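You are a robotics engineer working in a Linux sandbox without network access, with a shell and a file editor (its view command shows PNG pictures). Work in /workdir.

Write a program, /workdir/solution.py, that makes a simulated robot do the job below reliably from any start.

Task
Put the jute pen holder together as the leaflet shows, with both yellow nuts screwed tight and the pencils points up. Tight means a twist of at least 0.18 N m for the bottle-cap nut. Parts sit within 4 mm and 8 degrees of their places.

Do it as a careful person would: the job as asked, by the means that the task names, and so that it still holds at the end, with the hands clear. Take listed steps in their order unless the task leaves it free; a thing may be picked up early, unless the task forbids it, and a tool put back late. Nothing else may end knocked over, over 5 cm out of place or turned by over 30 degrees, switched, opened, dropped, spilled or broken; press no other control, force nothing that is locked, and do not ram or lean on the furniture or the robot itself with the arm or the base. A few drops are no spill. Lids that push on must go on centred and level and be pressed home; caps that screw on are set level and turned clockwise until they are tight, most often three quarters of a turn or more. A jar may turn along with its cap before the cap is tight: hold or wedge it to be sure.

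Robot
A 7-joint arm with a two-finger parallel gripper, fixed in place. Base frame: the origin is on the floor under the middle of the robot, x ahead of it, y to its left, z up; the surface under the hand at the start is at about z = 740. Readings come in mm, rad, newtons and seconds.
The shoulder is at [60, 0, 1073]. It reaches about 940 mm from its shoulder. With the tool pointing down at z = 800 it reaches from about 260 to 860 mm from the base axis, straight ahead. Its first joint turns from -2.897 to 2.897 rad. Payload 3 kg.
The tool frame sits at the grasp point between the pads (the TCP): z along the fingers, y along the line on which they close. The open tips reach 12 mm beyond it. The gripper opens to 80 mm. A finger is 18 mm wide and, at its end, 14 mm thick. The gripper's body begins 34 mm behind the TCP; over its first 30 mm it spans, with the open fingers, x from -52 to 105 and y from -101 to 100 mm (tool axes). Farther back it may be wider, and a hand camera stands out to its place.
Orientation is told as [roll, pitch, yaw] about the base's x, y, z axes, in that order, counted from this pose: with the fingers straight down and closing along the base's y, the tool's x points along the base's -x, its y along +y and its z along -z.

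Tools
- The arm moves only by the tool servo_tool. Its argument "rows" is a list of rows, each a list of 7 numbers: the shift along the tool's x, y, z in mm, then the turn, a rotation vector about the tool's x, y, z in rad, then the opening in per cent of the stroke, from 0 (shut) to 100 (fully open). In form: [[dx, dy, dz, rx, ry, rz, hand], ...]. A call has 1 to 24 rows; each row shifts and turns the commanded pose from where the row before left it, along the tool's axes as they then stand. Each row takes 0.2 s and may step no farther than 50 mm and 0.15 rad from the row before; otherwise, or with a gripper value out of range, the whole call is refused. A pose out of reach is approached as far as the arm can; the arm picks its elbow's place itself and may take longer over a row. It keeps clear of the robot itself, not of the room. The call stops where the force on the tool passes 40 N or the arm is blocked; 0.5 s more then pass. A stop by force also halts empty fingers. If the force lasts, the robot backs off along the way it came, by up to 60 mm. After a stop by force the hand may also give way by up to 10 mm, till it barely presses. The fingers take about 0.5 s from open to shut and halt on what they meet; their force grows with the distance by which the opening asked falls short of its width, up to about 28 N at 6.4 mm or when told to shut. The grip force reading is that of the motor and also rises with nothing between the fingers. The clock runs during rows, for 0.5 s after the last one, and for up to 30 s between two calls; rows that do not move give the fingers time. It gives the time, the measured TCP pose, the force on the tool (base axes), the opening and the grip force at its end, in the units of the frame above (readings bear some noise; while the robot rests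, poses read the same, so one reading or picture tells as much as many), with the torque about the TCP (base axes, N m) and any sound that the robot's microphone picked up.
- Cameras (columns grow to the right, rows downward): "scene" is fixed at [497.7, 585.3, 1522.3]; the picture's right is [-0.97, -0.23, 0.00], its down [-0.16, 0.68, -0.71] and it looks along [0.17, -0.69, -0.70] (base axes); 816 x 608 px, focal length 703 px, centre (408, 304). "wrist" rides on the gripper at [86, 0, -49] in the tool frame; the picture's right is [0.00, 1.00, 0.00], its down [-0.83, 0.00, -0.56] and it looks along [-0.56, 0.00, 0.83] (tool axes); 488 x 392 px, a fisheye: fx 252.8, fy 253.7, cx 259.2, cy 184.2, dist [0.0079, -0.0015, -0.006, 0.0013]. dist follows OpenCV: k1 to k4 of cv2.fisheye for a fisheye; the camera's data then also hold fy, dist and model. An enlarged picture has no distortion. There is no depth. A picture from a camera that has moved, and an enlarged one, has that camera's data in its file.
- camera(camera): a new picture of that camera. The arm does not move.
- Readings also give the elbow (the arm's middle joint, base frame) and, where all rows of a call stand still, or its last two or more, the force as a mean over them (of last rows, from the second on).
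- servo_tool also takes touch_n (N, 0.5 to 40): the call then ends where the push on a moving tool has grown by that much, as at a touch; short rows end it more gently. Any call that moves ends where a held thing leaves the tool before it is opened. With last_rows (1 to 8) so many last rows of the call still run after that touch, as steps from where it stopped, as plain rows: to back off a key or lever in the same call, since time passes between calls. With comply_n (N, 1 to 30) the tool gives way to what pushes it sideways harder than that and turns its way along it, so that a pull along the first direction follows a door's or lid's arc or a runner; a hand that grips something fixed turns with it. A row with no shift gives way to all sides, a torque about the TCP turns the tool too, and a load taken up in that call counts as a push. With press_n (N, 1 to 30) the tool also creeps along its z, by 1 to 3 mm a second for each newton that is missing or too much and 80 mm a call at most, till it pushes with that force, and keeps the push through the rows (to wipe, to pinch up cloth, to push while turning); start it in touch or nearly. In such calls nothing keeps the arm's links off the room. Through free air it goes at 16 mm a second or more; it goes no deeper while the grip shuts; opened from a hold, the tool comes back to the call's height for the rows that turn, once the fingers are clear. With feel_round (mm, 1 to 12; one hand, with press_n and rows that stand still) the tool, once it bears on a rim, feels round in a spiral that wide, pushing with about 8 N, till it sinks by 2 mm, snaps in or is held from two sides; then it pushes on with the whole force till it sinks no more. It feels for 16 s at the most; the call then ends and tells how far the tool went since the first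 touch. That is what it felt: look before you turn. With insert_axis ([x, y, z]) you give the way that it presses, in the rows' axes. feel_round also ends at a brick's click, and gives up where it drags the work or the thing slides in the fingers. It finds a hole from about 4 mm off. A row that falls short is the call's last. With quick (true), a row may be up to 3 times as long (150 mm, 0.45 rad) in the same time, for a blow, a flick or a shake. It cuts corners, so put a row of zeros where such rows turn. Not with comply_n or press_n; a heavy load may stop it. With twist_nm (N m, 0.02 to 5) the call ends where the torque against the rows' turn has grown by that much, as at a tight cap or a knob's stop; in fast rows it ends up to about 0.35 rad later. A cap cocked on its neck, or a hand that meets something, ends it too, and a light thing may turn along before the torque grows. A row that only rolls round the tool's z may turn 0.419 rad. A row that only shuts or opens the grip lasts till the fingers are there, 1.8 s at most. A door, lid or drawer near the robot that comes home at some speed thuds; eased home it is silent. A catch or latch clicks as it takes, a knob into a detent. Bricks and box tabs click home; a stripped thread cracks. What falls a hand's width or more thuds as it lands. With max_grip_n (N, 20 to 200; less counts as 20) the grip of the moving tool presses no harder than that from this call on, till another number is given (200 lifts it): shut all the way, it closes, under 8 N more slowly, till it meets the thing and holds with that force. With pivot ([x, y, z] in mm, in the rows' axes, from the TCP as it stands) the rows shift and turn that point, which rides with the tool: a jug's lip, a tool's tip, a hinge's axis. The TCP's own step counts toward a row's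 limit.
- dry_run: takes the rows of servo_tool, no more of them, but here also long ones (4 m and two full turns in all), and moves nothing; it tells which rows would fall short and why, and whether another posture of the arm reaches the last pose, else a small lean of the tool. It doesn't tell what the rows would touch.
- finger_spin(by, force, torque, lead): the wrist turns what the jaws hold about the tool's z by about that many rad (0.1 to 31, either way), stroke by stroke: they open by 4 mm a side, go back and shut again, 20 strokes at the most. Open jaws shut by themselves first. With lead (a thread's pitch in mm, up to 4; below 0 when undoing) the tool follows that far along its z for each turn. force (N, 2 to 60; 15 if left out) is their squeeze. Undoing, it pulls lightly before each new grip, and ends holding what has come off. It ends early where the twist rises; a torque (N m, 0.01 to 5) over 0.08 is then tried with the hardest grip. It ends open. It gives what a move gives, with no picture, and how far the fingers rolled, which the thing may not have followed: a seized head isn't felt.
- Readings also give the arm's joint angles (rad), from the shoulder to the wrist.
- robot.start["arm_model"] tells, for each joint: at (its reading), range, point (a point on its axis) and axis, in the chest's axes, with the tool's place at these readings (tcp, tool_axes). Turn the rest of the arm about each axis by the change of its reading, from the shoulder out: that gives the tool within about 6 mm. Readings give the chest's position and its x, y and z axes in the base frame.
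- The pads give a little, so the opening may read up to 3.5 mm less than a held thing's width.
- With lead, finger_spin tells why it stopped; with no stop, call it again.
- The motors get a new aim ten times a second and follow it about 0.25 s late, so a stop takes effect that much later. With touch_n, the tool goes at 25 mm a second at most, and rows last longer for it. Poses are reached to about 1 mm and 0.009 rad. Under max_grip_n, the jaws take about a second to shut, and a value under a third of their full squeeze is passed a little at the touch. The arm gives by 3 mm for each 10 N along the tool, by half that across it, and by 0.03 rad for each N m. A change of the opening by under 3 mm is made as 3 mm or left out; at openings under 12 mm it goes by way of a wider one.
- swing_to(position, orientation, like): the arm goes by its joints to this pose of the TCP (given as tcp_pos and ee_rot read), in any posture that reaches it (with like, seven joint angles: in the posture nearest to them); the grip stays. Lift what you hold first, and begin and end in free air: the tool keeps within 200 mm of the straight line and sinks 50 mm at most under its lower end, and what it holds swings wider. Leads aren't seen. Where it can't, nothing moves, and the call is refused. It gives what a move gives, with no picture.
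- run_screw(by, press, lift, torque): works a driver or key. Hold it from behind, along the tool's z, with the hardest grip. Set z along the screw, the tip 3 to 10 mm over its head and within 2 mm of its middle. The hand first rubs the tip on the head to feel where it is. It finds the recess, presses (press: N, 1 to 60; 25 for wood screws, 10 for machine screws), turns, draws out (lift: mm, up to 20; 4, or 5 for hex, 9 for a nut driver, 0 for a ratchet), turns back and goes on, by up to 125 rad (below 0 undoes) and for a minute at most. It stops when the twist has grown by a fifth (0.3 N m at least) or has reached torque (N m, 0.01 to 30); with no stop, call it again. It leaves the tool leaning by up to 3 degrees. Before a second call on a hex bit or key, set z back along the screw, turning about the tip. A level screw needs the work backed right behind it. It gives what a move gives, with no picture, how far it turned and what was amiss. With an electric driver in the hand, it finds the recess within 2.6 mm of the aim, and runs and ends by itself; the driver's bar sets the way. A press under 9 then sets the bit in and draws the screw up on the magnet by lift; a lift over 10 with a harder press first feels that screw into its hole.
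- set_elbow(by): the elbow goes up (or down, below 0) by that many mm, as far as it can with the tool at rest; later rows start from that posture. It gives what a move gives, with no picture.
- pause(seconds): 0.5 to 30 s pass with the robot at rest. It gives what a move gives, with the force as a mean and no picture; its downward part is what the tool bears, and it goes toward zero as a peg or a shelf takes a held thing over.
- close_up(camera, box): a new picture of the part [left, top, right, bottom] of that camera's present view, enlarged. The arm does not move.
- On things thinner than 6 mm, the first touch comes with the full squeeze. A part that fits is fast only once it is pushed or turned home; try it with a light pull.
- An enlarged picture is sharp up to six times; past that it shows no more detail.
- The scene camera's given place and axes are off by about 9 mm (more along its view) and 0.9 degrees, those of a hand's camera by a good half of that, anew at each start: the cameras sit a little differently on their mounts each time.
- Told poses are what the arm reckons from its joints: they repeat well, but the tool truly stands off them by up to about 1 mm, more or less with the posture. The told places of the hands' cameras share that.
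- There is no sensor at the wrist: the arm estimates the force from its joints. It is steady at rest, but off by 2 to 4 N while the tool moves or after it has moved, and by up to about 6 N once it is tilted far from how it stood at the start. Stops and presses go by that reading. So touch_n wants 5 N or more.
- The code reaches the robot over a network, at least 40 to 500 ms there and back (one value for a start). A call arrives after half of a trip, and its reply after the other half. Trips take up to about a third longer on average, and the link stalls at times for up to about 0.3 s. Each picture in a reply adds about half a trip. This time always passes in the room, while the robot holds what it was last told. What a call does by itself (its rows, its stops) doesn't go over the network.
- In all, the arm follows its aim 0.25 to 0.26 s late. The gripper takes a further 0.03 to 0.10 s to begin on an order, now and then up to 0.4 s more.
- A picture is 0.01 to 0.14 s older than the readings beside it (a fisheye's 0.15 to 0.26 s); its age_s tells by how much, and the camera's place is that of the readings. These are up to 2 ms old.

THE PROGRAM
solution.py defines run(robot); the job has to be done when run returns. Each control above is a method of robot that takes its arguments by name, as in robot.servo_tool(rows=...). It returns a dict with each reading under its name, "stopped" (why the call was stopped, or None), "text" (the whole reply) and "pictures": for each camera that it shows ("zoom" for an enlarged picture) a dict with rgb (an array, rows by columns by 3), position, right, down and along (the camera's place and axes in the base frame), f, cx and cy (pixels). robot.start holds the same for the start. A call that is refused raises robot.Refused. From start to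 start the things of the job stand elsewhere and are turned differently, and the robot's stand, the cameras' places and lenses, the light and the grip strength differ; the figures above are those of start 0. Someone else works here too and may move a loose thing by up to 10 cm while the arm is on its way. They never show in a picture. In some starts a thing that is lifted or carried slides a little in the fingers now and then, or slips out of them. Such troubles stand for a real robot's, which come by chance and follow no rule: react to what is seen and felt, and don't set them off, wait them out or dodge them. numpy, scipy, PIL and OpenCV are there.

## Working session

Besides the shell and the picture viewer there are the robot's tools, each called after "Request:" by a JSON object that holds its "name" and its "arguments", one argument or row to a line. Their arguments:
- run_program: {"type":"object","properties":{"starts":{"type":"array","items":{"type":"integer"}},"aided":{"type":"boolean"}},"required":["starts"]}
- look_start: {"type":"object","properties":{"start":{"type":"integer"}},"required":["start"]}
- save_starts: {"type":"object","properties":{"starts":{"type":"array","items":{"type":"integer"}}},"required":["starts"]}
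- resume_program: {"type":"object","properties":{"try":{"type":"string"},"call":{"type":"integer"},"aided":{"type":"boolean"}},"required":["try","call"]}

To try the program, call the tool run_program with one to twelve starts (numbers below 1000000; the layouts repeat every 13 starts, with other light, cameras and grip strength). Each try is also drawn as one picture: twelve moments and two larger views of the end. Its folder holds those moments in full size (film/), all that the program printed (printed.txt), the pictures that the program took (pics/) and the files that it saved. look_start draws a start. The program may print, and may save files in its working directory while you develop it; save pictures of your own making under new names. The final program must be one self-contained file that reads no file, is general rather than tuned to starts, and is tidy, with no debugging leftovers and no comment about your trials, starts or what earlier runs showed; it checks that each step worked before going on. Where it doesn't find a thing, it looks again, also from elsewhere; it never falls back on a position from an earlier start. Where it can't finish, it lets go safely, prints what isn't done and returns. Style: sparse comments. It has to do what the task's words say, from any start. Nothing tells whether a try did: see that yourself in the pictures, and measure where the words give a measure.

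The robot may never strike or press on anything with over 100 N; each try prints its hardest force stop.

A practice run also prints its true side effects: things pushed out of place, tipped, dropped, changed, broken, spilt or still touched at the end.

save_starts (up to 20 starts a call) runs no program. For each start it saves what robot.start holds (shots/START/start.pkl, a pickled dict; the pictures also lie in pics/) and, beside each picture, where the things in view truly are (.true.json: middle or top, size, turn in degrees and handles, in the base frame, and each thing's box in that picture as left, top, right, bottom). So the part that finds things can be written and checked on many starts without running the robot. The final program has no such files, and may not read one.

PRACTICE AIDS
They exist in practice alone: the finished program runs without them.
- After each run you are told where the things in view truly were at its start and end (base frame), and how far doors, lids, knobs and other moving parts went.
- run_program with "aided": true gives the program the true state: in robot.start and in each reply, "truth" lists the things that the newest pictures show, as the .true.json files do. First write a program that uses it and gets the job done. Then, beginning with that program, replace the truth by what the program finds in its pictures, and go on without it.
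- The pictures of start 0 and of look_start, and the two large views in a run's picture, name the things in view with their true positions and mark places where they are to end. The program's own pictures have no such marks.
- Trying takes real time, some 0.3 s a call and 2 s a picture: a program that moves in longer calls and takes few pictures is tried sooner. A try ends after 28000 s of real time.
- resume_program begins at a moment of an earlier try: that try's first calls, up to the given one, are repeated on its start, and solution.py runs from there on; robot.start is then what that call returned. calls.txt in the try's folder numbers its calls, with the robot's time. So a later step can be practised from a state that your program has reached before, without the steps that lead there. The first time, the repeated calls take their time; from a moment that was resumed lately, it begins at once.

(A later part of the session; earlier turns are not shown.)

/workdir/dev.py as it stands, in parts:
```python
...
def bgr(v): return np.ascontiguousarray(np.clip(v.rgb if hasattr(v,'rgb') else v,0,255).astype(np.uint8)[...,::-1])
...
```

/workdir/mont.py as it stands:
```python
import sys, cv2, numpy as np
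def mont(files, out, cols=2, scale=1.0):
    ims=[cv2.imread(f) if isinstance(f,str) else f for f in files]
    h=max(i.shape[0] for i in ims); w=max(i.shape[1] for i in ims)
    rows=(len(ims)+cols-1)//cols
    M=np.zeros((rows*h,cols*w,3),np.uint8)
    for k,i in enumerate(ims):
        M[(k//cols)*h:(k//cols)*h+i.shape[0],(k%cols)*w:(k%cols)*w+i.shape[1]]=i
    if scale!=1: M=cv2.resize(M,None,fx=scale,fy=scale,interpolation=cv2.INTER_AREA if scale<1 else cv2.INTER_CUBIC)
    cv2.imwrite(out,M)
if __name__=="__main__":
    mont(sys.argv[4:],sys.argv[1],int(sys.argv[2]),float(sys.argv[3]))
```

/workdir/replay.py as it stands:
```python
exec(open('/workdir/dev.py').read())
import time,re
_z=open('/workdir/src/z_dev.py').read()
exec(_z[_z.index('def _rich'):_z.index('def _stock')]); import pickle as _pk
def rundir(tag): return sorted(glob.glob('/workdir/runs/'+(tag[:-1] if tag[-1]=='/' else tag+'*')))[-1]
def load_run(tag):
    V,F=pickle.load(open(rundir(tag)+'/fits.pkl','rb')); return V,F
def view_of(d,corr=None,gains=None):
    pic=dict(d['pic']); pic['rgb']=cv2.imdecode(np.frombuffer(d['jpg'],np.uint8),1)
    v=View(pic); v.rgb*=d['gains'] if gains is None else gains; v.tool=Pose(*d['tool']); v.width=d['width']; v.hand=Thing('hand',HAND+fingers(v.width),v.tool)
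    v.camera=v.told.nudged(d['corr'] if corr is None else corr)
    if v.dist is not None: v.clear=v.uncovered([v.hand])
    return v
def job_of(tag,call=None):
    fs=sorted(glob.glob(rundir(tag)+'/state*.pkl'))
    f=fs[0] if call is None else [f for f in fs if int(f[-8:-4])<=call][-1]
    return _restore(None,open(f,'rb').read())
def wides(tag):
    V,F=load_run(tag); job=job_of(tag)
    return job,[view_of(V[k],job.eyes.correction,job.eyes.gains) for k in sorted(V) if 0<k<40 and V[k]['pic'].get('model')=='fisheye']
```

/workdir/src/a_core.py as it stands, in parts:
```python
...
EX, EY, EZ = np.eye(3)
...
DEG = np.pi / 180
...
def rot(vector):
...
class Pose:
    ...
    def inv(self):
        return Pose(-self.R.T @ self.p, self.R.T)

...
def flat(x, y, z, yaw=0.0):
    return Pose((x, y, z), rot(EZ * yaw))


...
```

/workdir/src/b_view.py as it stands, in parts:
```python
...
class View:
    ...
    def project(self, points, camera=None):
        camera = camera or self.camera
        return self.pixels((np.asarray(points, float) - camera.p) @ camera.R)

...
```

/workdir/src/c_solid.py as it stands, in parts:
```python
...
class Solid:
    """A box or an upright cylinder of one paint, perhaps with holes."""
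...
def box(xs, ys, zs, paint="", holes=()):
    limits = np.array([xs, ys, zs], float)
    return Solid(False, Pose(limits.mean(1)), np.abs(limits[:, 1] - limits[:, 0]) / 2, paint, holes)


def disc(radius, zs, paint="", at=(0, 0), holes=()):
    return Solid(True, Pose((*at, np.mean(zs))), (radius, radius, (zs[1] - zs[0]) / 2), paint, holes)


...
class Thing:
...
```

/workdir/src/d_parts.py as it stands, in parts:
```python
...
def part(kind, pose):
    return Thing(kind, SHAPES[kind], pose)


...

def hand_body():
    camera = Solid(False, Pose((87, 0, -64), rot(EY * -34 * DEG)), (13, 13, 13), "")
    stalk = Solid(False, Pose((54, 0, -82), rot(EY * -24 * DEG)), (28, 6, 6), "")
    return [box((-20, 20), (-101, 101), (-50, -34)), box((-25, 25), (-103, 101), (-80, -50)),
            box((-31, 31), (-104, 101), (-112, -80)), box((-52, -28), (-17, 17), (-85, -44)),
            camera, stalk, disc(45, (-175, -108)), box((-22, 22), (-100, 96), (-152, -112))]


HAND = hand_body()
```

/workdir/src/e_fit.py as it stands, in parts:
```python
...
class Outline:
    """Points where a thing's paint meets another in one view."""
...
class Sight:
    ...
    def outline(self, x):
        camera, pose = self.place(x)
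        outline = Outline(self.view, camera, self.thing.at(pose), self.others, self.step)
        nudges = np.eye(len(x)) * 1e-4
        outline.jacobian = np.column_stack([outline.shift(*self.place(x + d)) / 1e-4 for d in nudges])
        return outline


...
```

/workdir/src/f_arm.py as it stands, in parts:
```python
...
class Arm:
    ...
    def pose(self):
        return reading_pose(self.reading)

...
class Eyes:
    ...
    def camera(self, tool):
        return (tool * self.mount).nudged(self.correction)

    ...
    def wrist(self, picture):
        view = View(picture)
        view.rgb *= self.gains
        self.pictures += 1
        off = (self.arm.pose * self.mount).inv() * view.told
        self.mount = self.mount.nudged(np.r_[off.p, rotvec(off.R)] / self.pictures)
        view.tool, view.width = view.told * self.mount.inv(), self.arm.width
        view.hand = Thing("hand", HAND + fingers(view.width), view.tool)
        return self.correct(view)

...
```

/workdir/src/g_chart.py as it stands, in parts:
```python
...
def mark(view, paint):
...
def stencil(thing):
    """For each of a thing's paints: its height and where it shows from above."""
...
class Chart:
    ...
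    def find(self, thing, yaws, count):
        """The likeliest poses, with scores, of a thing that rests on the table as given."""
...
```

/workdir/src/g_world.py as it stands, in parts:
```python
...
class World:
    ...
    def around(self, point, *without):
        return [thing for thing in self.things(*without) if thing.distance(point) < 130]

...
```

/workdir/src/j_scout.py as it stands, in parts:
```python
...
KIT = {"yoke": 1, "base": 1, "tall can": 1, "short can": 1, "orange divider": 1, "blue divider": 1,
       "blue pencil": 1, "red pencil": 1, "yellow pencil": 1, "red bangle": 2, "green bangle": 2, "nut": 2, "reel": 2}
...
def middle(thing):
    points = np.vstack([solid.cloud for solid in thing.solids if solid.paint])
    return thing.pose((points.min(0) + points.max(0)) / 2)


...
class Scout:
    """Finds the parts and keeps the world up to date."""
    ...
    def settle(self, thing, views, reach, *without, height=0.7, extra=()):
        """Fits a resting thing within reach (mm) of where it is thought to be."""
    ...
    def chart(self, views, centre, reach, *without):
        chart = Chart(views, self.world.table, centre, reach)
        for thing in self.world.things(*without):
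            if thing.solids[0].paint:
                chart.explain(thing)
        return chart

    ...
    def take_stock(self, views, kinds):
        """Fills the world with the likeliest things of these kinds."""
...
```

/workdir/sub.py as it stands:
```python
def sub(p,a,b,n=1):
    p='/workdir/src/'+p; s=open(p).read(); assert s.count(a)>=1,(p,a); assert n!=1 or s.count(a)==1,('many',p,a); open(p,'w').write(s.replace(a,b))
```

```bash
cd /workdir && awk '{n=substr($0,2,4)+0} n>=252 && n<=340' runs/023_start54/log.txt | cut -c1-220
```

```text
[ 252  467.6]     fit nut            sh 0.94 d [ 0.15 -0.25 -1.02] deg [-0.1  0.9 -0. ] 0.1s
[ 252  467.6]         truth err [-0.2  -0.38 -1.74] tilt 0 mine 0.9
[ 252  467.6]   traced True
[ 252  467.6] === STEP tighten the nut [105.  16.  57.]
[ 252  467.6] STATE nut
[ 252  467.6]   strokes c2.1 hd -110 tilt -0 op 36 rm 2.7 stroke 140
[ 256  476.9]     fit nut            sh 0.93 d [ 0.26 -0.17 -0.37] deg [-0. -0.  0.] 0.0s
[ 256  476.9]         truth err [-0.1  -0.3  -1.09] tilt 0 mine 0.0
[ 258  481.9]       move ok err [ 0.1   0.   -0.21] mrad [-4. -0. -2.] F [0.0, 0.1, 1.1] touch
[ 259  483.4]       grip (16,) -> 29.3 25.8 F [-0.1, -0.5, 1.3] T [-0.02, 0.06, -0.16] off [ 0.1  -0.1  -0.01]
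[ 260  487.6]       move ok err [-0.    0.    0.69] mrad [-1. -0. -8.] F [0.1, 0.1, 3.1] T [-0.07, 0.0, -0.18]
[ 261  488.9]       grip (36,) -> 36.1 0.0 F [-0.8, 0.7, 0.4] T [-0.06, -0.08, -0.19] off [-0.    0.   -0.71]
[ 261  488.9]   twist .
[ 263  494.8]       grip (16,) -> 28.9 26.1 F [0.8, 1.2, -0.7] T [-0.07, 0.04, -0.07] off [0.1 0.2 0. ]
[ 264  499.3]       move ok err [-0.1   0.    0.28] mrad [ 0. -2. -1.] F [0.1, -0.2, -0.9] T [0.03, -0.04, -0.22]
[ 265  500.7]       grip (36,) -> 35.7 0.0 F [0.1, 0.0, -0.9] T [0.03, 0.02, -0.21] off [-0.1  -0.1   0.28]
[ 265  500.7]   twist .
[ 268  507.9]       grip (16,) -> 29.3 26.0 F [-0.2, 1.7, -0.5] T [-0.14, 0.0, -0.19] off [0.  0.1 0.1]
[ 269  512.3]       move ok err [-0.8  -0.5   0.97] mrad [-0.  2. -3.] F [-1.4, -2.5, 1.9] T [-0.07, -0.15, -0.26]
[ 270  514.0]       grip (36,) -> 36.1 0.1 F [-0.5, 0.2, -1.2] T [-0.03, -0.14, -0.32] off [-0.8  -0.5   0.97]
[ 270  514.0]   twist .
[ 272  519.9]       grip (16,) -> 29.3 25.5 F [-0.8, -1.9, -0.2] T [0.17, 0.13, -0.06] off [-0.1 -0.7  0.3]
[ 273  524.4]       move ok err [-0.   -0.2   0.55] mrad [2. 2. 1.] F [-0.2, 0.8, -2.3] T [-0.11, -0.3, -0.1]
[ 274  525.8]       grip (36,) -> 36.1 0.1 F [-0.1, 0.7, -2.0] T [-0.17, -0.28, -0.04] off [-0.1  -0.3   0.55]
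[ 274  525.8]   twist .
[ 276  531.8]       grip (16,) -> 28.9 26.1 F [-1.0, 0.3, -1.6] T [-0.08, -0.04, -0.26] off [0.  0.  0.1]
[ 277  536.2]       move ok err [-0.5  -0.3   1.04] mrad [-5.  1. -5.] F [0.8, 0.7, 1.5] T [0.1, -0.09, -0.17]
[ 278  537.7]       grip (36,) -> 35.7 0.1 F [0.3, -0.1, 0.6] T [0.19, -0.05, -0.02] off [-0.3  -0.4   0.04]
[ 278  537.7]   twist .
[ 280  543.6]       grip (16,) -> 29.3 26.3 F [-1.3, -1.3, -0.3] T [0.09, -0.19, -0.33] off [-0.1 -0.3 -0.1]
[ 281  548.1]       move ok err [ 0.1  -0.3   0.63] mrad [-2.  1. -3.] F [0.3, 0.7, 1.7] T [-0.25, 0.07, 0.01]
[ 282  549.4]       grip (36,) -> 36.5 0.4 F [-1.0, 2.1, 0.7] T [-0.16, -0.2, -0.16] off [-0.    0.    0.13]
[ 282  549.4]   twist .
[ 284  555.7]       grip (16,) -> 29.3 26.3 F [1.4, 0.1, 0.9] T [0.08, -0.15, -0.23] off [-0.2  0.  -0.2]
[ 285  560.2]       move ok err [-0.4  -0.2   0.82] mrad [ 1. -4. -3.] F [0.2, 0.9, 2.5] T [0.1, -0.11, -0.36]
[ 286  561.6]       grip (36,) -> 36.5 1.0 F [0.1, 1.0, 1.1] T [0.04, -0.15, -0.25] off [-0.2  -0.3   0.32]
[ 286  561.6]   twist .
[ 288  567.6]       grip (16,) -> 28.5 25.9 F [-0.1, -0.8, -0.1] T [0.07, -0.08, -0.18] off [-0.1  0.   0. ]
[ 289  570.4]       move ok err [-0.   -0.3  -0.09] mrad [-3.  0. -2.] F [-0.6, -1.4, -0.1] T [-0.11, -0.12, -0.11]
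[ 290  574.3]       move ok err [-1.2   0.1   0.61] mrad [-0. -0.  6.] F [-4.2, 0.6, 4.3] T [-0.24, 0.11, 0.1]
[ 291  576.2]       grip (36,) -> 35.7 0.1 F [-0.2, 1.2, 0.4] T [-0.24, -0.14, -0.1] off [-1.2   0.1   0.61]
[ 291  576.2]   twist -
[ 293  582.1]       grip (16,) -> 29.3 26.3 F [-0.4, -1.6, -0.2] T [-0.09, -0.03, -0.1] off [-0.6 -0.9  0. ]
[ 294  583.4]   stopped: stopped in row 3: the torque grew by the amount asked; the commanded pose is now the measured one F [1.2, 2.0, -0.5] T [-0.11, 0.17, -0.35]
[ 294  583.4]       move STOP err [-0.8  -0.4   0.09] mrad [ -0.   3. 270.] F [1.2, 2.0, -0.5] T [-0.11, 0.17, -0.35]
[ 295  586.1]       move ok err [-1.2  -0.9   1.09] mrad [-1.  2. 21.] F [-7.0, -3.2, 4.7] T [0.01, -0.3, 0.02]
[ 296  588.0]       grip (36,) -> 36.1 0.0 F [0.4, 1.7, 1.1] T [-0.17, -0.16, -0.18] off [-1.4  -0.9   1.19]
[ 296  588.0]   twist T
[ 298  591.3]       grip (16,) -> 29.3 26.0 F [-0.2, -1.3, -0.3] T [-0.3, 0.02, -0.06] off [-0.3 -0.7 -0.1]
[ 299  595.0]   stopped: stopped in row 10: the torque grew by the amount asked; the commanded pose is now the measured one F [-0.5, -0.5, 0.1] T [-0.07, 0.05, -0.28]
[ 299  595.0]       move STOP err [-0.9  -0.8  -0.11] mrad [ 1.  1. 41.] F [-0.5, -0.5, 0.1] T [-0.07, 0.05, -0.28]
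[ 300  597.2]       move ok err [-1.8  -0.8   0.89] mrad [ 1.  3. 21.] F [-7.0, -4.2, 5.9] T [-0.13, -0.35, 0.28]
[ 301  599.1]       grip (36,) -> 35.7 0.0 F [0.2, 0.5, 1.2] T [-0.26, 0.02, -0.28] off [-1.9  -0.8   0.89]
[ 301  599.1]   twist T
[ 304  602.2]     fit nut            sh 0.37 d [-1.22 -0.7   2.41] deg [ 0.4 -0.2  0. ] 0.1s
[ 304  602.2]         truth err [ 1.43 -2.83  1.69] tilt 0 mine 0.5
[ 304  602.2] !!! SETBACK the nut is not down on the yoke
[ 304  602.2] === STEP tighten the nut [105.  16.  57.]
[ 304  602.2] STATE nut
[ 304  602.2]   strokes c2.1 hd -110 tilt -0 op 36 rm 2.7 stroke 140
[ 306  607.1]     fit nut            sh 0.94 d [-3.24  1.87 -0.55] deg [-0. -0.  0.] 0.0s
[ 306  607.1]         truth err [-0.6  -0.26 -1.27] tilt 0 mine 0.0
[ 308  612.0]       move ok err [-0.2   0.06  0.77] mrad [ 5. -1. -2.] F [0.6, 0.3, 0.0] touch
[ 309  613.5]       grip (16,) -> 28.9 25.7 F [0.1, 0.0, 0.2] T [-0.06, -0.19, -0.19] off [-0.3  -0.04  0.87]
[ 310  614.8]   stopped: stopped in row 2: the torque grew by the amount asked; the commanded pose is now the measured one F [-0.1, 1.9, 0.5] T [-0.14, -0.11, -0.27]
[ 310  614.8]       move STOP err [-0.3   0.06  0.77] mrad [  4.  -1. 302.] F [-0.1, 1.9, 0.5] T [-0.14, -0.11, -0.27]
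[ 311  618.2]       move ok err [-0.9  -0.84  1.07] mrad [-0.  1.  7.] F [-4.2, -1.7, 4.6] T [-0.01, 0.04, -0.01]
[ 312  620.0]       grip (36,) -> 35.7 0.2 F [0.2, -0.3, -0.2] T [0.07, -0.15, -0.18] off [-0.9  -0.84  1.07]
[ 312  620.0]   twist T
[ 314  623.4]       grip (16,) -> 28.5 26.8 F [-2.7, -1.2, -1.5] T [0.34, -0.37, 0.14] off [-0.3 -0.2 -0.2]
[ 315  626.1]   stopped: stopped in row 6: the torque grew by the amount asked; the commanded pose is now the measured one F [1.6, 1.2, 0.3] T [-0.14, 0.03, -0.38]
[ 315  626.1]       move STOP err [-0.2  -0.24  0.17] mrad [ -1.   1. 186.] F [1.6, 1.2, 0.3] T [-0.14, 0.03, -0.38]
[ 316  629.8]       move ok err [-1.7  -0.84  0.87] mrad [-0.  2. 23.] F [-6.3, -2.3, 3.9] T [-0.09, -0.15, 0.34]
[ 317  631.5]       grip (36,) -> 36.1 0.0 F [0.6, 1.3, 0.0] T [-0.21, -0.04, -0.13] off [-1.7  -0.94  0.97]
[ 317  631.5]   twist T
[ 320  635.0]     fit nut            sh 0.06 d [-0.6  -0.18  6.04] deg [0.  0.1 0. ] 0.1s
[ 320  635.0]         truth err [ 5.04 -4.31  5.32] tilt 0 mine 0.1
[ 320  635.0] !!! SETBACK the nut is not down on the yoke
[ 320  635.0] === STEP tighten the nut [105.  16.  57.]
[ 320  635.0] STATE nut
[ 320  635.0]   strokes c2.1 hd -110 tilt -0 op 36 rm 2.7 stroke 140
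[ 324  642.5]     fit nut            sh 0.90 d [-6.49  3.83 -0.39] deg [-0. -0.  0.] 0.1s
[ 324  642.5]         truth err [-0.84 -0.3  -1.11] tilt 0 mine 0.0
[ 326  647.5]       move ok err [-0.16 -0.2  -0.09] mrad [ 1.  2. -2.] F [-0.7, 0.7, 0.4] touch
[ 327  648.9]       grip (16,) -> 29.3 26.2 F [-1.7, 0.9, 3.0] T [-0.38, 0.01, -0.02] off [-0.26 -0.3  -0.19]
[ 328  650.2]   stopped: stopped in row 3: the torque grew by the amount asked; the commanded pose is now the measured one F [0.4, 0.9, 0.0] T [0.01, -0.19, -0.45]
[ 328  650.2]       move STOP err [-1.26 -0.4  -0.09] mrad [  0.   0. 289.] F [0.4, 0.9, 0.0] T [0.01, -0.19, -0.45]
[ 329  654.5]       move ok err [-0.36 -0.7   0.71] mrad [-1.  2. 24.] F [-5.0, -1.9, 1.9] T [-0.11, -0.4, 0.36]
[ 330  656.2]       grip (36,) -> 35.7 0.2 F [0.0, 1.2, -0.3] T [-0.15, -0.06, -0.3] off [-0.26 -0.7   0.81]
[ 330  656.2]   twist T
[ 332  659.5]       grip (16,) -> 28.5 25.5 F [-0.8, 0.1, 0.1] T [0.34, -0.32, -0.02] off [-0.2 -0.4 -0.2]
[ 333  660.8]   stopped: stopped in row 2: the torque grew by the amount asked; the commanded pose is now the measured one F [2.0, 0.7, -0.7] T [-0.39, -0.03, -0.46]
[ 333  660.8]       move STOP err [ 0.24 -0.3  -0.09] mrad [  0.   0. 291.] F [2.0, 0.7, -0.7] T [-0.39, -0.03, -0.46]
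[ 334  664.8]       move ok err [-0.86 -0.5   0.91] mrad [-1.  2. 21.] F [-2.3, -3.2, 1.3] T [-0.07, 0.08, 0.22]
[ 335  667.1]       grip (36,) -> 36.5 0.1 F [1.0, 0.9, 0.0] T [-0.26, 0.05, -0.17] off [-0.96 -0.5   0.91]
[ 335  667.1]   twist T
[ 338  670.3]     fit nut            sh 0.01 d [0.15 0.22 2.81] deg [ 0.1 -0.  -0. ] 0.1s
[ 338  670.3]         truth err [ 8.8  -6.91  2.09] tilt 0 mine 0.1
[ 338  670.3] !!! SETBACK the nut is not down on the yoke
[ 338  670.3] === STEP tighten the nut [105.  16.  57.]
[ 338  670.3] STATE nut
[ 338  670.3]   strokes c2.1 hd -110 tilt -0 op 36 rm 2.7 stroke 140
```

```bash
cd /workdir && awk '{n=substr($0,2,4)+0} n>=82 && n<=106' runs/023_start60/log.txt | cut -c1-260; sed -n 80,100p runs/023_start60/calls.txt | cut -c1-250
```

```text
[  82  148.5]     fit short can      sh 0.81 d [-0.09  0.13  0.01] deg [0.2 0.1 0. ] 0.1s
[  82  148.5]         truth err [-1.19  0.29 -0.78] tilt 0 mine 0.2
[  82  148.5]   traced True
[  82  148.5] === STEP fit the tall can [-33.  16.  18.]
[  82  148.5] STATE tall can
[  82  148.5]   plan c0.9+0.4 w50 at [  0.   0. 100.] tilt -30 pick hd 49 roll 0 op 64 rm 16.5 slack 210
[  87  157.5]     fit tall can       sh 0.00 d [-10. -10.   0.] deg [0. 0. 0.] 0.0s
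[  87  157.5]     fit tall can       sh 0.00 d [-10. -10.   0.] deg [0. 0. 0.] 0.0s
[  87  157.5]         truth err [ 9.37 -9.13 -0.29] tilt 0 mine 0.0
[  87  157.5]     fit tall can       sh 0.00 d [-10. -10.   0.] deg [0. 0. 0.] 0.0s
[  87  157.5]         truth err [-0.63  8.19 -0.29] tilt 0 mine 0.0
[  87  157.5]     fit tall can       sh 0.18 d [ 6.65  4.95 -0.  ] deg [ 0. -0.  0.] 0.0s
[  87  157.5]     fit tall can       sh 0.00 d [ 10. -10.   0.] deg [0. 0. 0.] 0.0s
[  87  157.5]     fit tall can       sh 0.00 d [-10. -10.   0.] deg [0. 0. 0.] 0.0s
[  87  157.5]     fit tall can       sh 0.00 d [-10. -10.   0.] deg [0. 0. 0.] 0.0s
[  87  157.5]   SEARCH tall can [343.37 453.87 798.06]
[  96  172.0]   stopped: stopped in row 2: the arm was blocked (hand on something outside); the commanded pose is now the measured one F [0.1, -1.9, 1.6] T [0.15, 0.0, -0.03]
[  96  172.0]       move STOP err [  47.53 -101.89    0.52] mrad [-1. -2. -9.] F [0.1, -1.9, 1.6] 
[  96  172.0] !!! SETBACK the way was blocked
[  96  172.0]       at [ 344.3  415.8 1054.5] q [ 0.99  0.09  0.    1.95 -0.05  1.44 -0.13]
[  96  172.0] === STEP fit the tall can [-33.  16.  18.]
[  96  172.0] STATE tall can
[  96  172.0]   SEARCH tall can [343.37 453.87 798.06]
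[ 104  182.4]       SWING posture off [-0.12  0.    0.12 -0.   -0.01  0.    0.01]
[ 105  184.3]   stopped: stopped in row 2: the arm was blocked (hand on something outside); the commanded pose is now the measured one F [-0.4, -0.3, 0.8] T [-0.03, 0.11, -0.09]
[ 105  184.3]       move STOP err [  47.53 -101.19   -0.08] mrad [ 0. -0. -5.] F [-0.4, -0.3, 0.8] 
[ 105  184.3] !!! SETBACK the way was blocked
[ 105  184.3]       at [ 344.3  416.5 1053.9] q [ 0.93  0.09  0.06  1.95 -0.05  1.44 -0.13]
[ 105  184.3] === STEP fit the tall can [-33.  16.  18.]
[ 105  184.3] STATE tall can
[ 105  184.3]   SEARCH tall can [343.37 453.87 798.06]
80 146.9 s servo_tool
81 148.5 s servo_tool
82 148.7 s close_up
83 151.4 s servo_tool
84 155.1 s swing_to
85 156.1 s servo_tool
86 157.5 s servo_tool
87 157.8 s close_up
88 160.3 s servo_tool
89 162.6 s swing_to
90 163.6 s servo_tool
91 165.1 s servo_tool
92 165.4 s camera
93 167.5 s servo_tool
94 169.1 s swing_to
95 170.1 s servo_tool
96 172.0 s servo_tool
97 173.5 s swing_to
98 174.5 s servo_tool
99 176.1 s servo_tool
100 177.6 s servo_tool
```

```bash
cd /workdir && cat im2.py; ls runs/023_start60 | head -50 | tr '\n' ' '; ls runs/023_start60/pics | tr '\n' ' '; python im2.py 2 1 023_start60 87
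```

```text
import sys,glob,cv2
sys.path.insert(0,'/workdir')
from mont import mont
n=int(sys.argv[1]); k=float(sys.argv[2]); fs=[]
for a in sys.argv[3:]:
    if 'start' in a: d='/workdir/runs/'+a; continue
    al=sorted(glob.glob(d+'/f[0-9]*.jpg'))
    if a[0]=='p': fs+=glob.glob(d+f'/pics/{int(a[1:]):03d}_*.png')
    elif '-' in a:
        lo,hi=map(int,a.split('-')); fs+=[f for f in al if lo<=int(f[-8:-4])<=hi]
    else: fs.append([f for f in al if int(f[-8:-4])<=int(a)][-1])
mont([cv2.resize(cv2.imread(f),(488,488)) for f in fs],'/workdir/v/a.png',n,k)
calls.txt f0053.jpg f0057.jpg f0061.jpg f0071.jpg f0073.jpg f0077.jpg f0082.jpg f0087.jpg film film.png fits.pkl log.txt pics printed.txt solution.py state0057.pkl state0082.pkl state0096.pkl state0105.pkl state0114.pkl state0123.pkl state0132.pkl state0141.pkl state0150.pkl state0159.pkl state0168.pkl state0177.pkl 000_scene.json 000_scene.png 000_wrist.json 000_wrist.png 002_wrist.json 002_wrist.png 007_wrist.json 007_wrist.png 010_wrist.json 010_wrist.png 012_wrist.json 012_wrist.png 017_wrist.json 017_wrist.png 022_wrist.json 022_wrist.png 024_zoom.json 024_zoom.png 025_zoom.json 025_zoom.png 028_zoom.json 028_zoom.png 029_zoom.json 029_zoom.png 034_zoom.json 034_zoom.png 035_zoom.json 035_zoom.png 040_zoom.json 040_zoom.png 041_zoom.json 041_zoom.png 046_zoom.json 046_zoom.png 047_zoom.json 047_zoom.png 052_zoom.json 052_zoom.png 053_zoom.json 053_zoom.png 058_zoom.json 058_zoom.png 059_zoom.json 059_zoom.png 064_zoom.json 064_zoom.png 069_zoom.json 069_zoom.png 074_zoom.json 074_zoom.png 086_zoom.json 086_zoom.png 089_zoom.json 089_zoom.png 093_zoom.json 093_zoom.png 099_zoom.json 099_zoom.png 105_zoom.json 105_zoom.png 111_wrist.json 111_wrist.png 121_wrist.json 121_wrist.png 131_wrist.json 131_wrist.png 142_wrist.json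 142_wrist.png 152_wrist.json 152_wrist.png 162_wrist.json 162_wrist.png 172_wrist.json 172_wrist.png 182_wrist.json 182_wrist.png 192_wrist.json 192_wrist.png 202_wrist.json 202_wrist.png 211_wrist.json 211_wrist.png 
```

View /workdir/v/a.png

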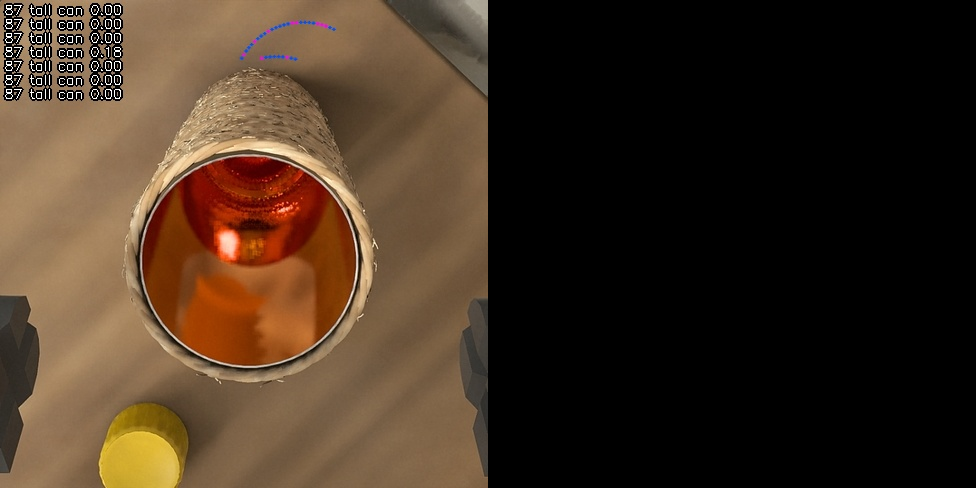

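View /workdir/runs/023_start60/film.png

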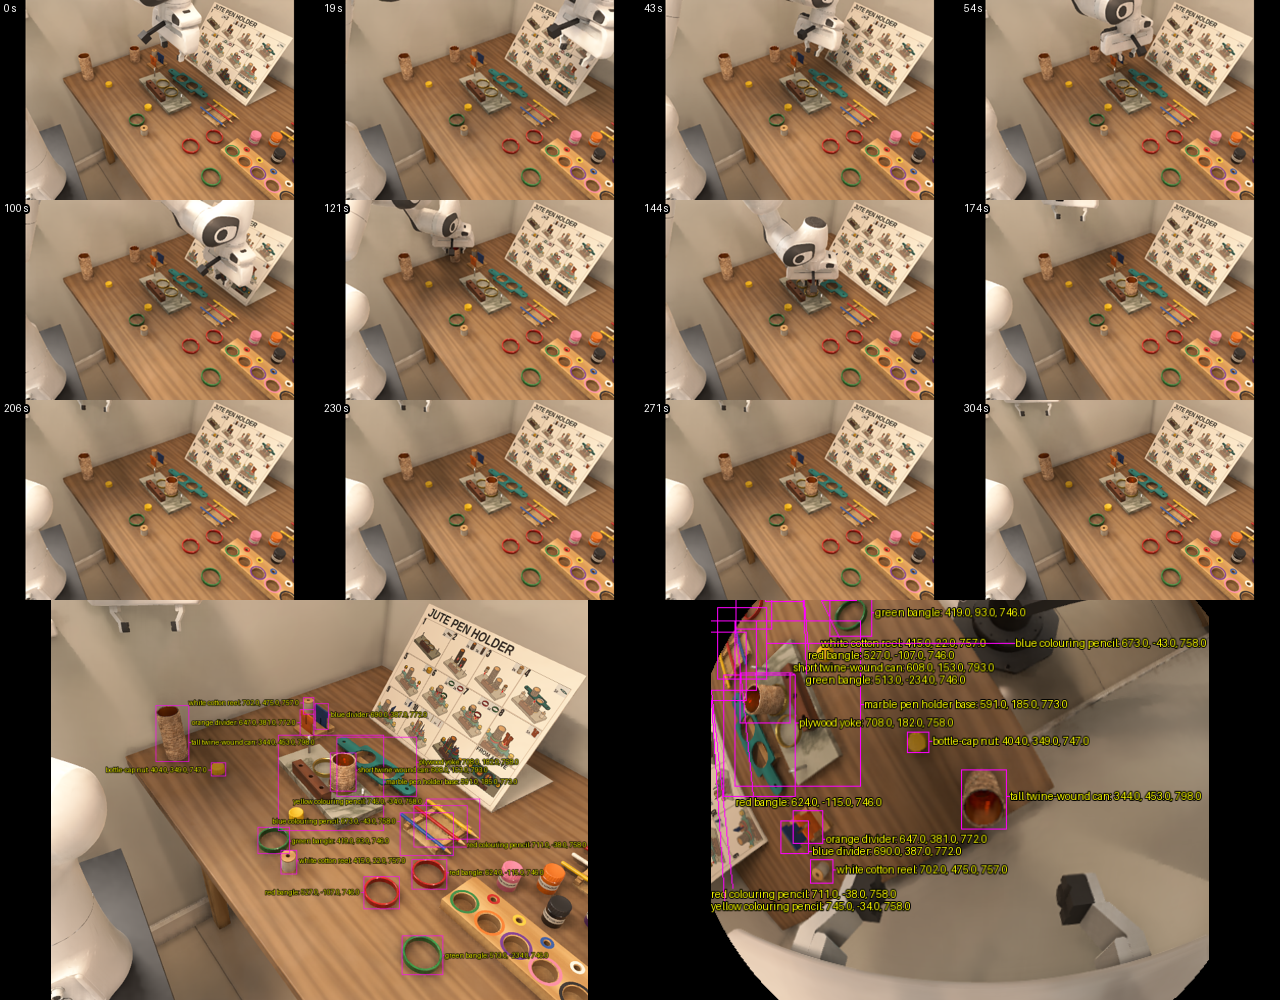

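```bash
cd /workdir && grep -A1 "stock" runs/023_start60/log.txt | tail -2 | cut -c1-700; cat > t_x.py <<'E'
exec(open('/workdir/replay.py').read())
V,F=load_run('023_start60/'); job=job_of('023_start60/',87); v=view_of(V[87]); w=job.world
th=[t for t in w.loose if t.kind=='tall can'][0]
print([(t.kind,t.pose.p) for t in w.around(middle(th),th)])
for oth in ([],[v.hand],w.around(middle(th),th)):
    print(len(Outline(v,v.camera,th,oth).uv))
print(v.camera.p,th.pose.p, v.f, v.centre)
for s in w.walls[0].solids: print(s.pose.p,s.half)
print(job.scout.frame.p,job.scout.frame.yaw/DEG)
j=job_of('023_start60/',96); P=j.arm.pose(j.mover.outline()); L=job.scout.frame.inv()(P); print(L[L[:,0].argmin()])
E
python t_x.py
```

```text
[  49   73.9] stock table 739.21 clutter 951 wall -416.0 corr [ 2.56 -4.95 -9.01  3.17 -4.58 -4.2 ]
[  49   73.9]     base [590.7 186.2]; yoke [708.8 183.3]; tall can [343.4 453.9]; short can [595.5 484.8]; orange divider [647.  382.3]; blue divider [664.3 -11.5]; blue pencil [670.9 -27. ]; red pencil [708.5 -22.3]; yellow pencil [742.9 -18.6]; red bangle [ 526.5 -105.9]; red bangle [ 623.6 -113.5]; green bangle [419.3  94. ]; green bangle [ 513.6 -232.2]; nut [488.2 133.2]; nut [404.4 349.7]; reel [414.5  21.8]; reel [683.4 367.1]
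[('nut', array([404.415, 349.696, 739.206]))]
147
0
147
[302.802 491.269 996.731] [343.373 453.873 739.206] [726.2 726.2] [263.4  33.4]
[-416. -250.  350.] [ 20. 750. 350.]
[-361. -714.  310.] [ 35. 286.  40.]
[708.805 183.315 739.206] -83.22929938701388
[-380.486 -381.621  431.633]
```

```bash
cd /workdir && cat > t_x.py <<'E'
exec(open('/workdir/replay.py').read())
V,F=load_run('023_start60/'); job=job_of('023_start60/',87); v=view_of(V[87]); w=job.world
th=[t for t in w.loose if t.kind=='tall can'][0]
print((v.tool.inv()*v.camera).p, v.width)
for i,s in enumerate(v.hand.solids):
    print(i,len(Outline(v,v.camera,th,[Thing('h',[s],v.tool)]).uv),end='; ')
s=HAND[4]; print(s.pose.inv()((v.tool.inv()*v.camera).p))
for k in (57,61,82,87):
    v=view_of(V[k]); print(k,s.pose.inv()((v.tool.inv()*v.camera).p))
job,views=wides('023_start60/'); sc=job.scout
_c=Scout.candidates
def c(self,chart,kind,*a):
    r=_c(self,chart,kind,*a); print(kind,[(round(float(m),2),middle(t)[:2].round().tolist()) for m,t in r]); return r
Scout.candidates=c
sc.take_stock(views,KIT)
mont([bgr(v) for v in views],'v/a.png',3,1)
E
python t_x.py
```

```text
[ 95.965   2.535 -53.378] 64.0
0 147; 1 147; 2 147; 3 147; 4 0; 5 147; 6 147; 7 147; 8 147; 9 147; 10 147; 11 147; 12 147; 13 147; 14 147; 15 147; [13.372  2.535  3.793]
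57 [13.359  2.519  3.833]
61 [13.365  2.515  3.829]
82 [13.369  2.541  3.795]
87 [13.372  2.535  3.793]
yoke [(1.53, [709.0, 183.0]), (0.37, [711.0, 248.0]), (0.31, [726.0, 120.0])]
base [(1.44, [591.0, 186.0]), (0.5, [590.0, 228.0]), (0.5, [509.0, 184.0])]
tall can [(1.58, [343.0, 454.0]), (0.65, [598.0, 434.0]), (0.49, [629.0, 370.0])]
short can [(1.7, [595.0, 485.0]), (0.57, [650.0, 384.0]), (0.08, [771.0, -205.0])]
orange divider [(1.25, [647.0, 382.0]), (0.42, [607.0, -233.0]), (0.27, [766.0, -220.0])]
blue divider [(0.38, [669.0, -46.0]), (0.35, [664.0, -11.0]), (0.34, [677.0, -71.0])]
blue pencil [(1.13, [671.0, -27.0]), (0.74, [667.0, 10.0]), (0.46, [674.0, -53.0])]
red pencil [(1.6, [708.0, -22.0]), (1.2, [705.0, 3.0]), (1.02, [711.0, -50.0])]
yellow pencil [(1.59, [743.0, -19.0]), (1.23, [740.0, 8.0]), (1.09, [746.0, -41.0])]
red bangle [(1.42, [527.0, -106.0]), (1.27, [624.0, -113.0])]
red bangle [(1.27, [624.0, -113.0]), (0.0, [527.0, -106.0])]
green bangle [(1.5, [419.0, 94.0]), (1.22, [514.0, -232.0]), (-0.42, [742.0, -391.0])]
green bangle [(1.22, [514.0, -232.0]), (0.0, [420.0, 94.0]), (-0.42, [742.0, -391.0])]
nut [(1.61, [488.0, 133.0]), (1.52, [404.0, 350.0]), (0.37, [677.0, -277.0])]
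nut [(1.52, [404.0, 350.0]), (0.37, [677.0, -277.0]), (0.29, [766.0, -55.0])]
reel [(1.37, [415.0, 22.0]), (0.44, [683.0, 367.0]), (0.27, [717.0, 130.0]), (0.07, [200.0, -83.0]), (-0.24, [772.0, -283.0]), (-0.36, [763.0, -370.0]), (-0.38, [977.0, -120.0])]
reel [(0.44, [683.0, 367.0]), (0.29, [687.0, 215.0]), (0.27, [717.0, 130.0]), (0.07, [200.0, -83.0]), (-0.24, [772.0, -283.0]), (-0.36, [763.0, -370.0]), (-0.38, [977.0, -120.0])]
```

View /workdir/v/a.png

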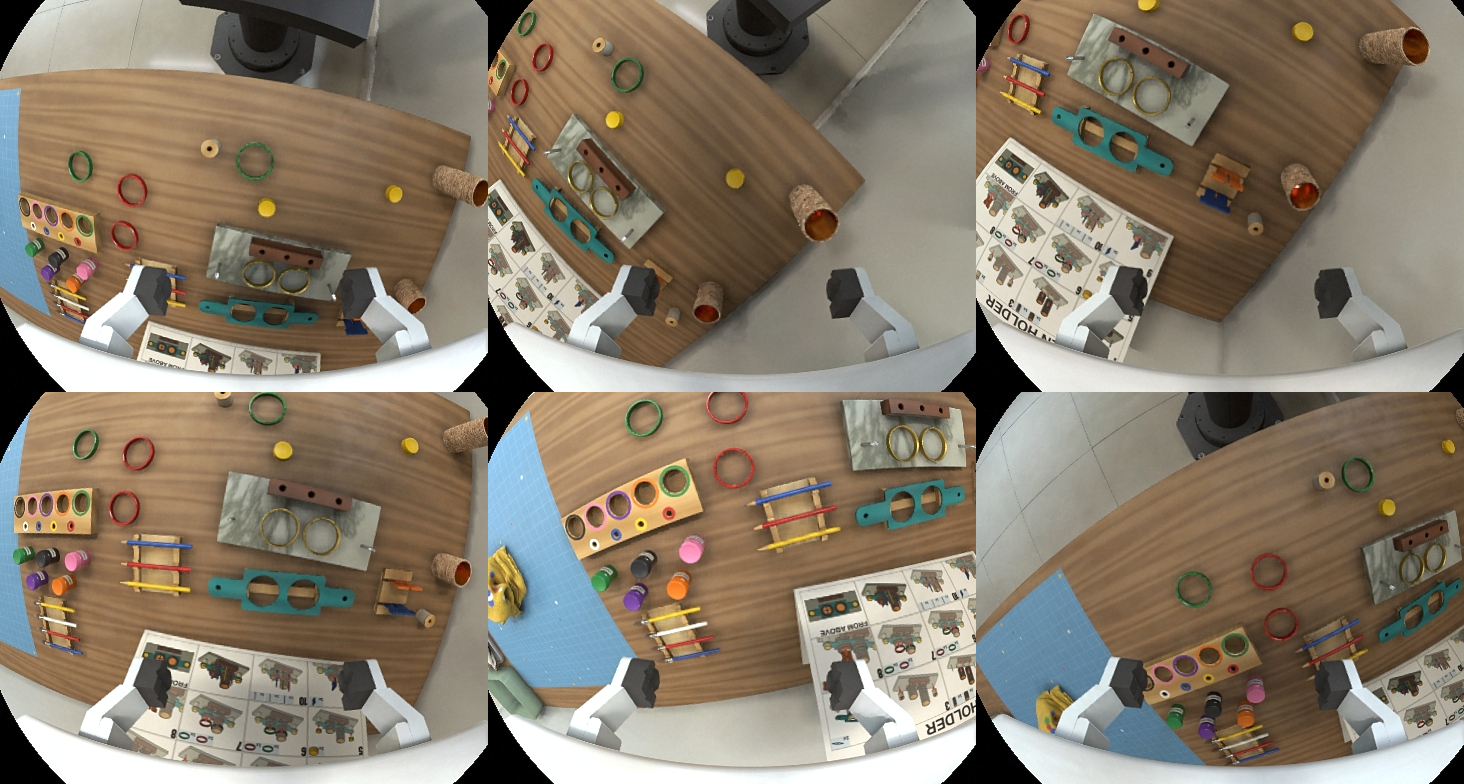

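```bash
cd /workdir && cat t_marg.py; cat > t_x.py <<'E'
exec(open('/workdir/replay.py').read())
job,views=wides('023_start60/'); sc=job.scout; w=job.world
w.loose=[t for t in w.loose if t.kind not in('reel',)]
ch=sc.chart(views,np.array([702,475.]),40)
th=part('reel',Pose())
print([(p,h,m.sum()) for p,h,m in stencil(th)])
print([(round(s,2),p.p) for s,p in ch.find(th,[0],2)])
r=sc.settle(part('reel',flat(702,475,w.table)),views,12,height=.01); print(r[0].pose.p,r[1])
ims=[]
for v in views[1:4]:
    u,vv=v.project(np.array([702,475,765.])).astype(int)
    for im in (bgr(v),*[cv2.cvtColor((mark(v,p)*255).astype(np.uint8),8) for p in ('beech','hole','thread')]):
        ims.append(cv2.resize(im[vv-30:vv+30,u-30:u+30],(300,300),interpolation=0))
mont(ims,'v/a.png',4,1)
E
python t_x.py
```

```text
exec(open('replay.py').read())
np.set_printoptions(precision=2,suppress=True,linewidth=200)
for r in sys.argv[1:]:
    job,views=wides(r+'/'); sc=job.scout; F=sc.frame.inv(); out=[]
    c0=Scout.candidates
    def cand(chart,kind,*a):
        f=c0(sc,chart,kind,*a)
        out.append((kind,[(round(float(m),2),F(middle(t))[:2].round().astype(int).tolist()) for m,t in f[:3]])); return f
    sc.candidates=cand
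    sc.take_stock(views,KIT)
    print(r,job.eyes.gains)
    last={k:f for k,f in out}
    for k,f in last.items():
        if len(f)==0 or f[0][0]<1.0 or (len(f)>1 and f[0][0]-f[1][0]<0.35): print('   ',k,f)
[('hole', 34, np.int64(9)), ('beech', 34, np.int64(80))]
[(np.float64(0.0), array([662.   , 435.   , 739.206])), (np.float64(0.0), array([689.5  , 435.   , 739.206]))]
[690.    463.    739.206] 0.0
```

View /workdir/v/a.png

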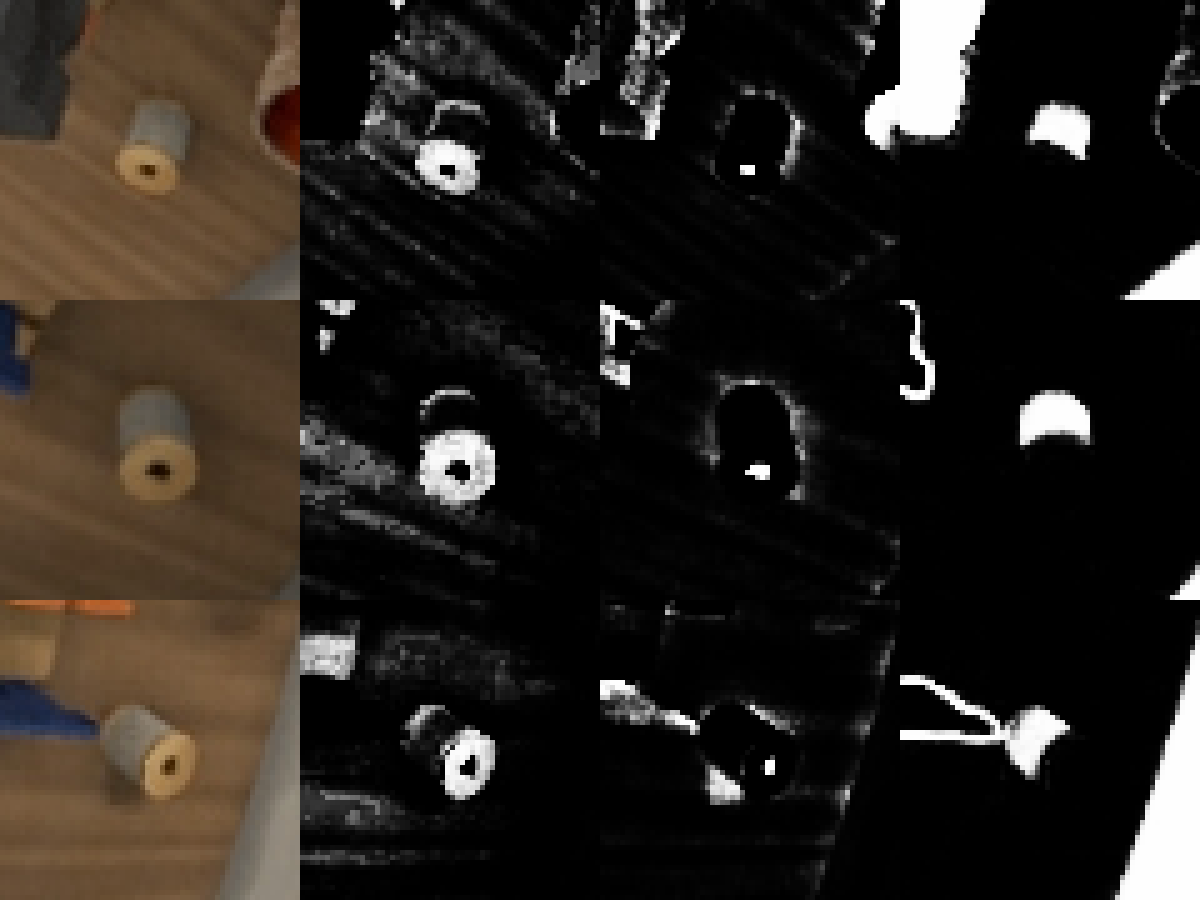

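```bash
cd /workdir && cat sub.py && python - <<'E'
from sub import sub
sub('d_parts.py','''def hand_body():
    camera = Solid(False, Pose((87, 0, -64), rot(EY * -34 * DEG)), (13, 13, 13), "")
    stalk = Solid(False, Pose((54, 0, -82), rot(EY * -24 * DEG)), (28, 6, 6), "")
    return [box((-20, 20), (-101, 101), (-50, -34)), box((-25, 25), (-103, 101), (-80, -50)),
            box((-31, 31), (-104, 101), (-112, -80)), box((-52, -28), (-17, 17), (-85, -44)),
            camera, stalk, disc(45, (-175, -108)), box((-22, 22), (-100, 96), (-152, -112))]


HAND = hand_body()
''','''PALM = [box((-20, 20), (-101, 101), (-50, -34)), box((-25, 25), (-103, 101), (-80, -50)),
        box((-31, 31), (-104, 101), (-112, -80)), box((-52, -28), (-17, 17), (-85, -44))]
CAMERA = [Solid(False, Pose((87, 0, -64), rot(EY * -34 * DEG)), (13, 13, 13), ""),
          Solid(False, Pose((54, 0, -82), rot(EY * -24 * DEG)), (28, 6, 6), "")]
HAND = [*PALM, *CAMERA, disc(45, (-175, -108)), box((-22, 22), (-100, 96), (-152, -112))]
''')
sub('f_arm.py','Thing("hand", HAND + fingers','Thing("hand", PALM + fingers')
E
sed -i "s/Thing('hand',HAND+/Thing('hand',PALM+/" replay.py
export OMP_NUM_THREADS=1; (python t_marg.py 023_start{60,52,53,54,55,56} > /tmp/a.txt 2>&1 & python t_marg.py 023_start{57,58,59,62,63,64} > /tmp/b.txt 2>&1; wait); cat /tmp/a.txt /tmp/b.txt
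```

```text
def sub(p,a,b,n=1):
    p='/workdir/src/'+p; s=open(p).read(); assert s.count(a)>=1,(p,a); assert n!=1 or s.count(a)==1,('many',p,a); open(p,'w').write(s.replace(a,b))
023_start60 [1.   1.06 1.13]
023_start52 [1.   1.17 1.35]
    red pencil [(1.34, [204, -25]), (1.01, [175, -25]), (0.65, [459, 149])]
023_start53 [1.   1.12 1.29]
    blue pencil [(1.4, [217, -62]), (1.27, [204, -62]), (0.31, [453, 187])]
    red pencil [(1.62, [217, -25]), (1.53, [204, -25]), (0.53, [454, 153])]
    yellow pencil [(1.49, [220, 10]), (1.46, [205, 10]), (0.48, [481, 84])]
023_start54 [1.   1.07 1.2 ]
023_start55 [1.   1.07 1.16]
023_start56 [1.   1.14 1.26]
    orange divider [(0.98, [-205, -37]), (0.15, [408, 19]), (0.12, [-180, -59])]
023_start57 [1.   1.15 1.32]
    orange divider [(0.8, [-207, -35]), (0.21, [-178, -42]), (-0.01, [407, 29])]
    red bangle [(0.81, [141, -1]), (0.0, [307, -346]), (-0.46, [489, 189])]
    reel [(0.94, [-324, -26]), (0.18, [18, -20]), (0.16, [229, -424])]
023_start58 [1.   1.14 1.33]
    red bangle [(0.88, [248, 183]), (0.0, [-11, -343])]
023_start59 [1.   1.14 1.3 ]
023_start62 [1.   1.09 1.24]
    orange divider [(0.98, [-205, -37]), (0.13, [-178, -43]), (0.05, [408, 21])]
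    yellow pencil [(1.6, [204, 10]), (1.26, [180, 10]), (0.75, [452, 85])]
023_start63 [1.   1.05 1.19]
    yellow pencil [(1.21, [204, 10]), (0.97, [453, 83]), (0.58, [472, 83])]
023_start64 [1.   1.06 1.13]
    orange divider [(0.93, [-206, -37]), (0.18, [-182, -38]), (0.08, [405, 28])]
    green bangle [(0.8, [243, -369]), (0.0, [137, -327]), (-0.42, [571, -38])]
```

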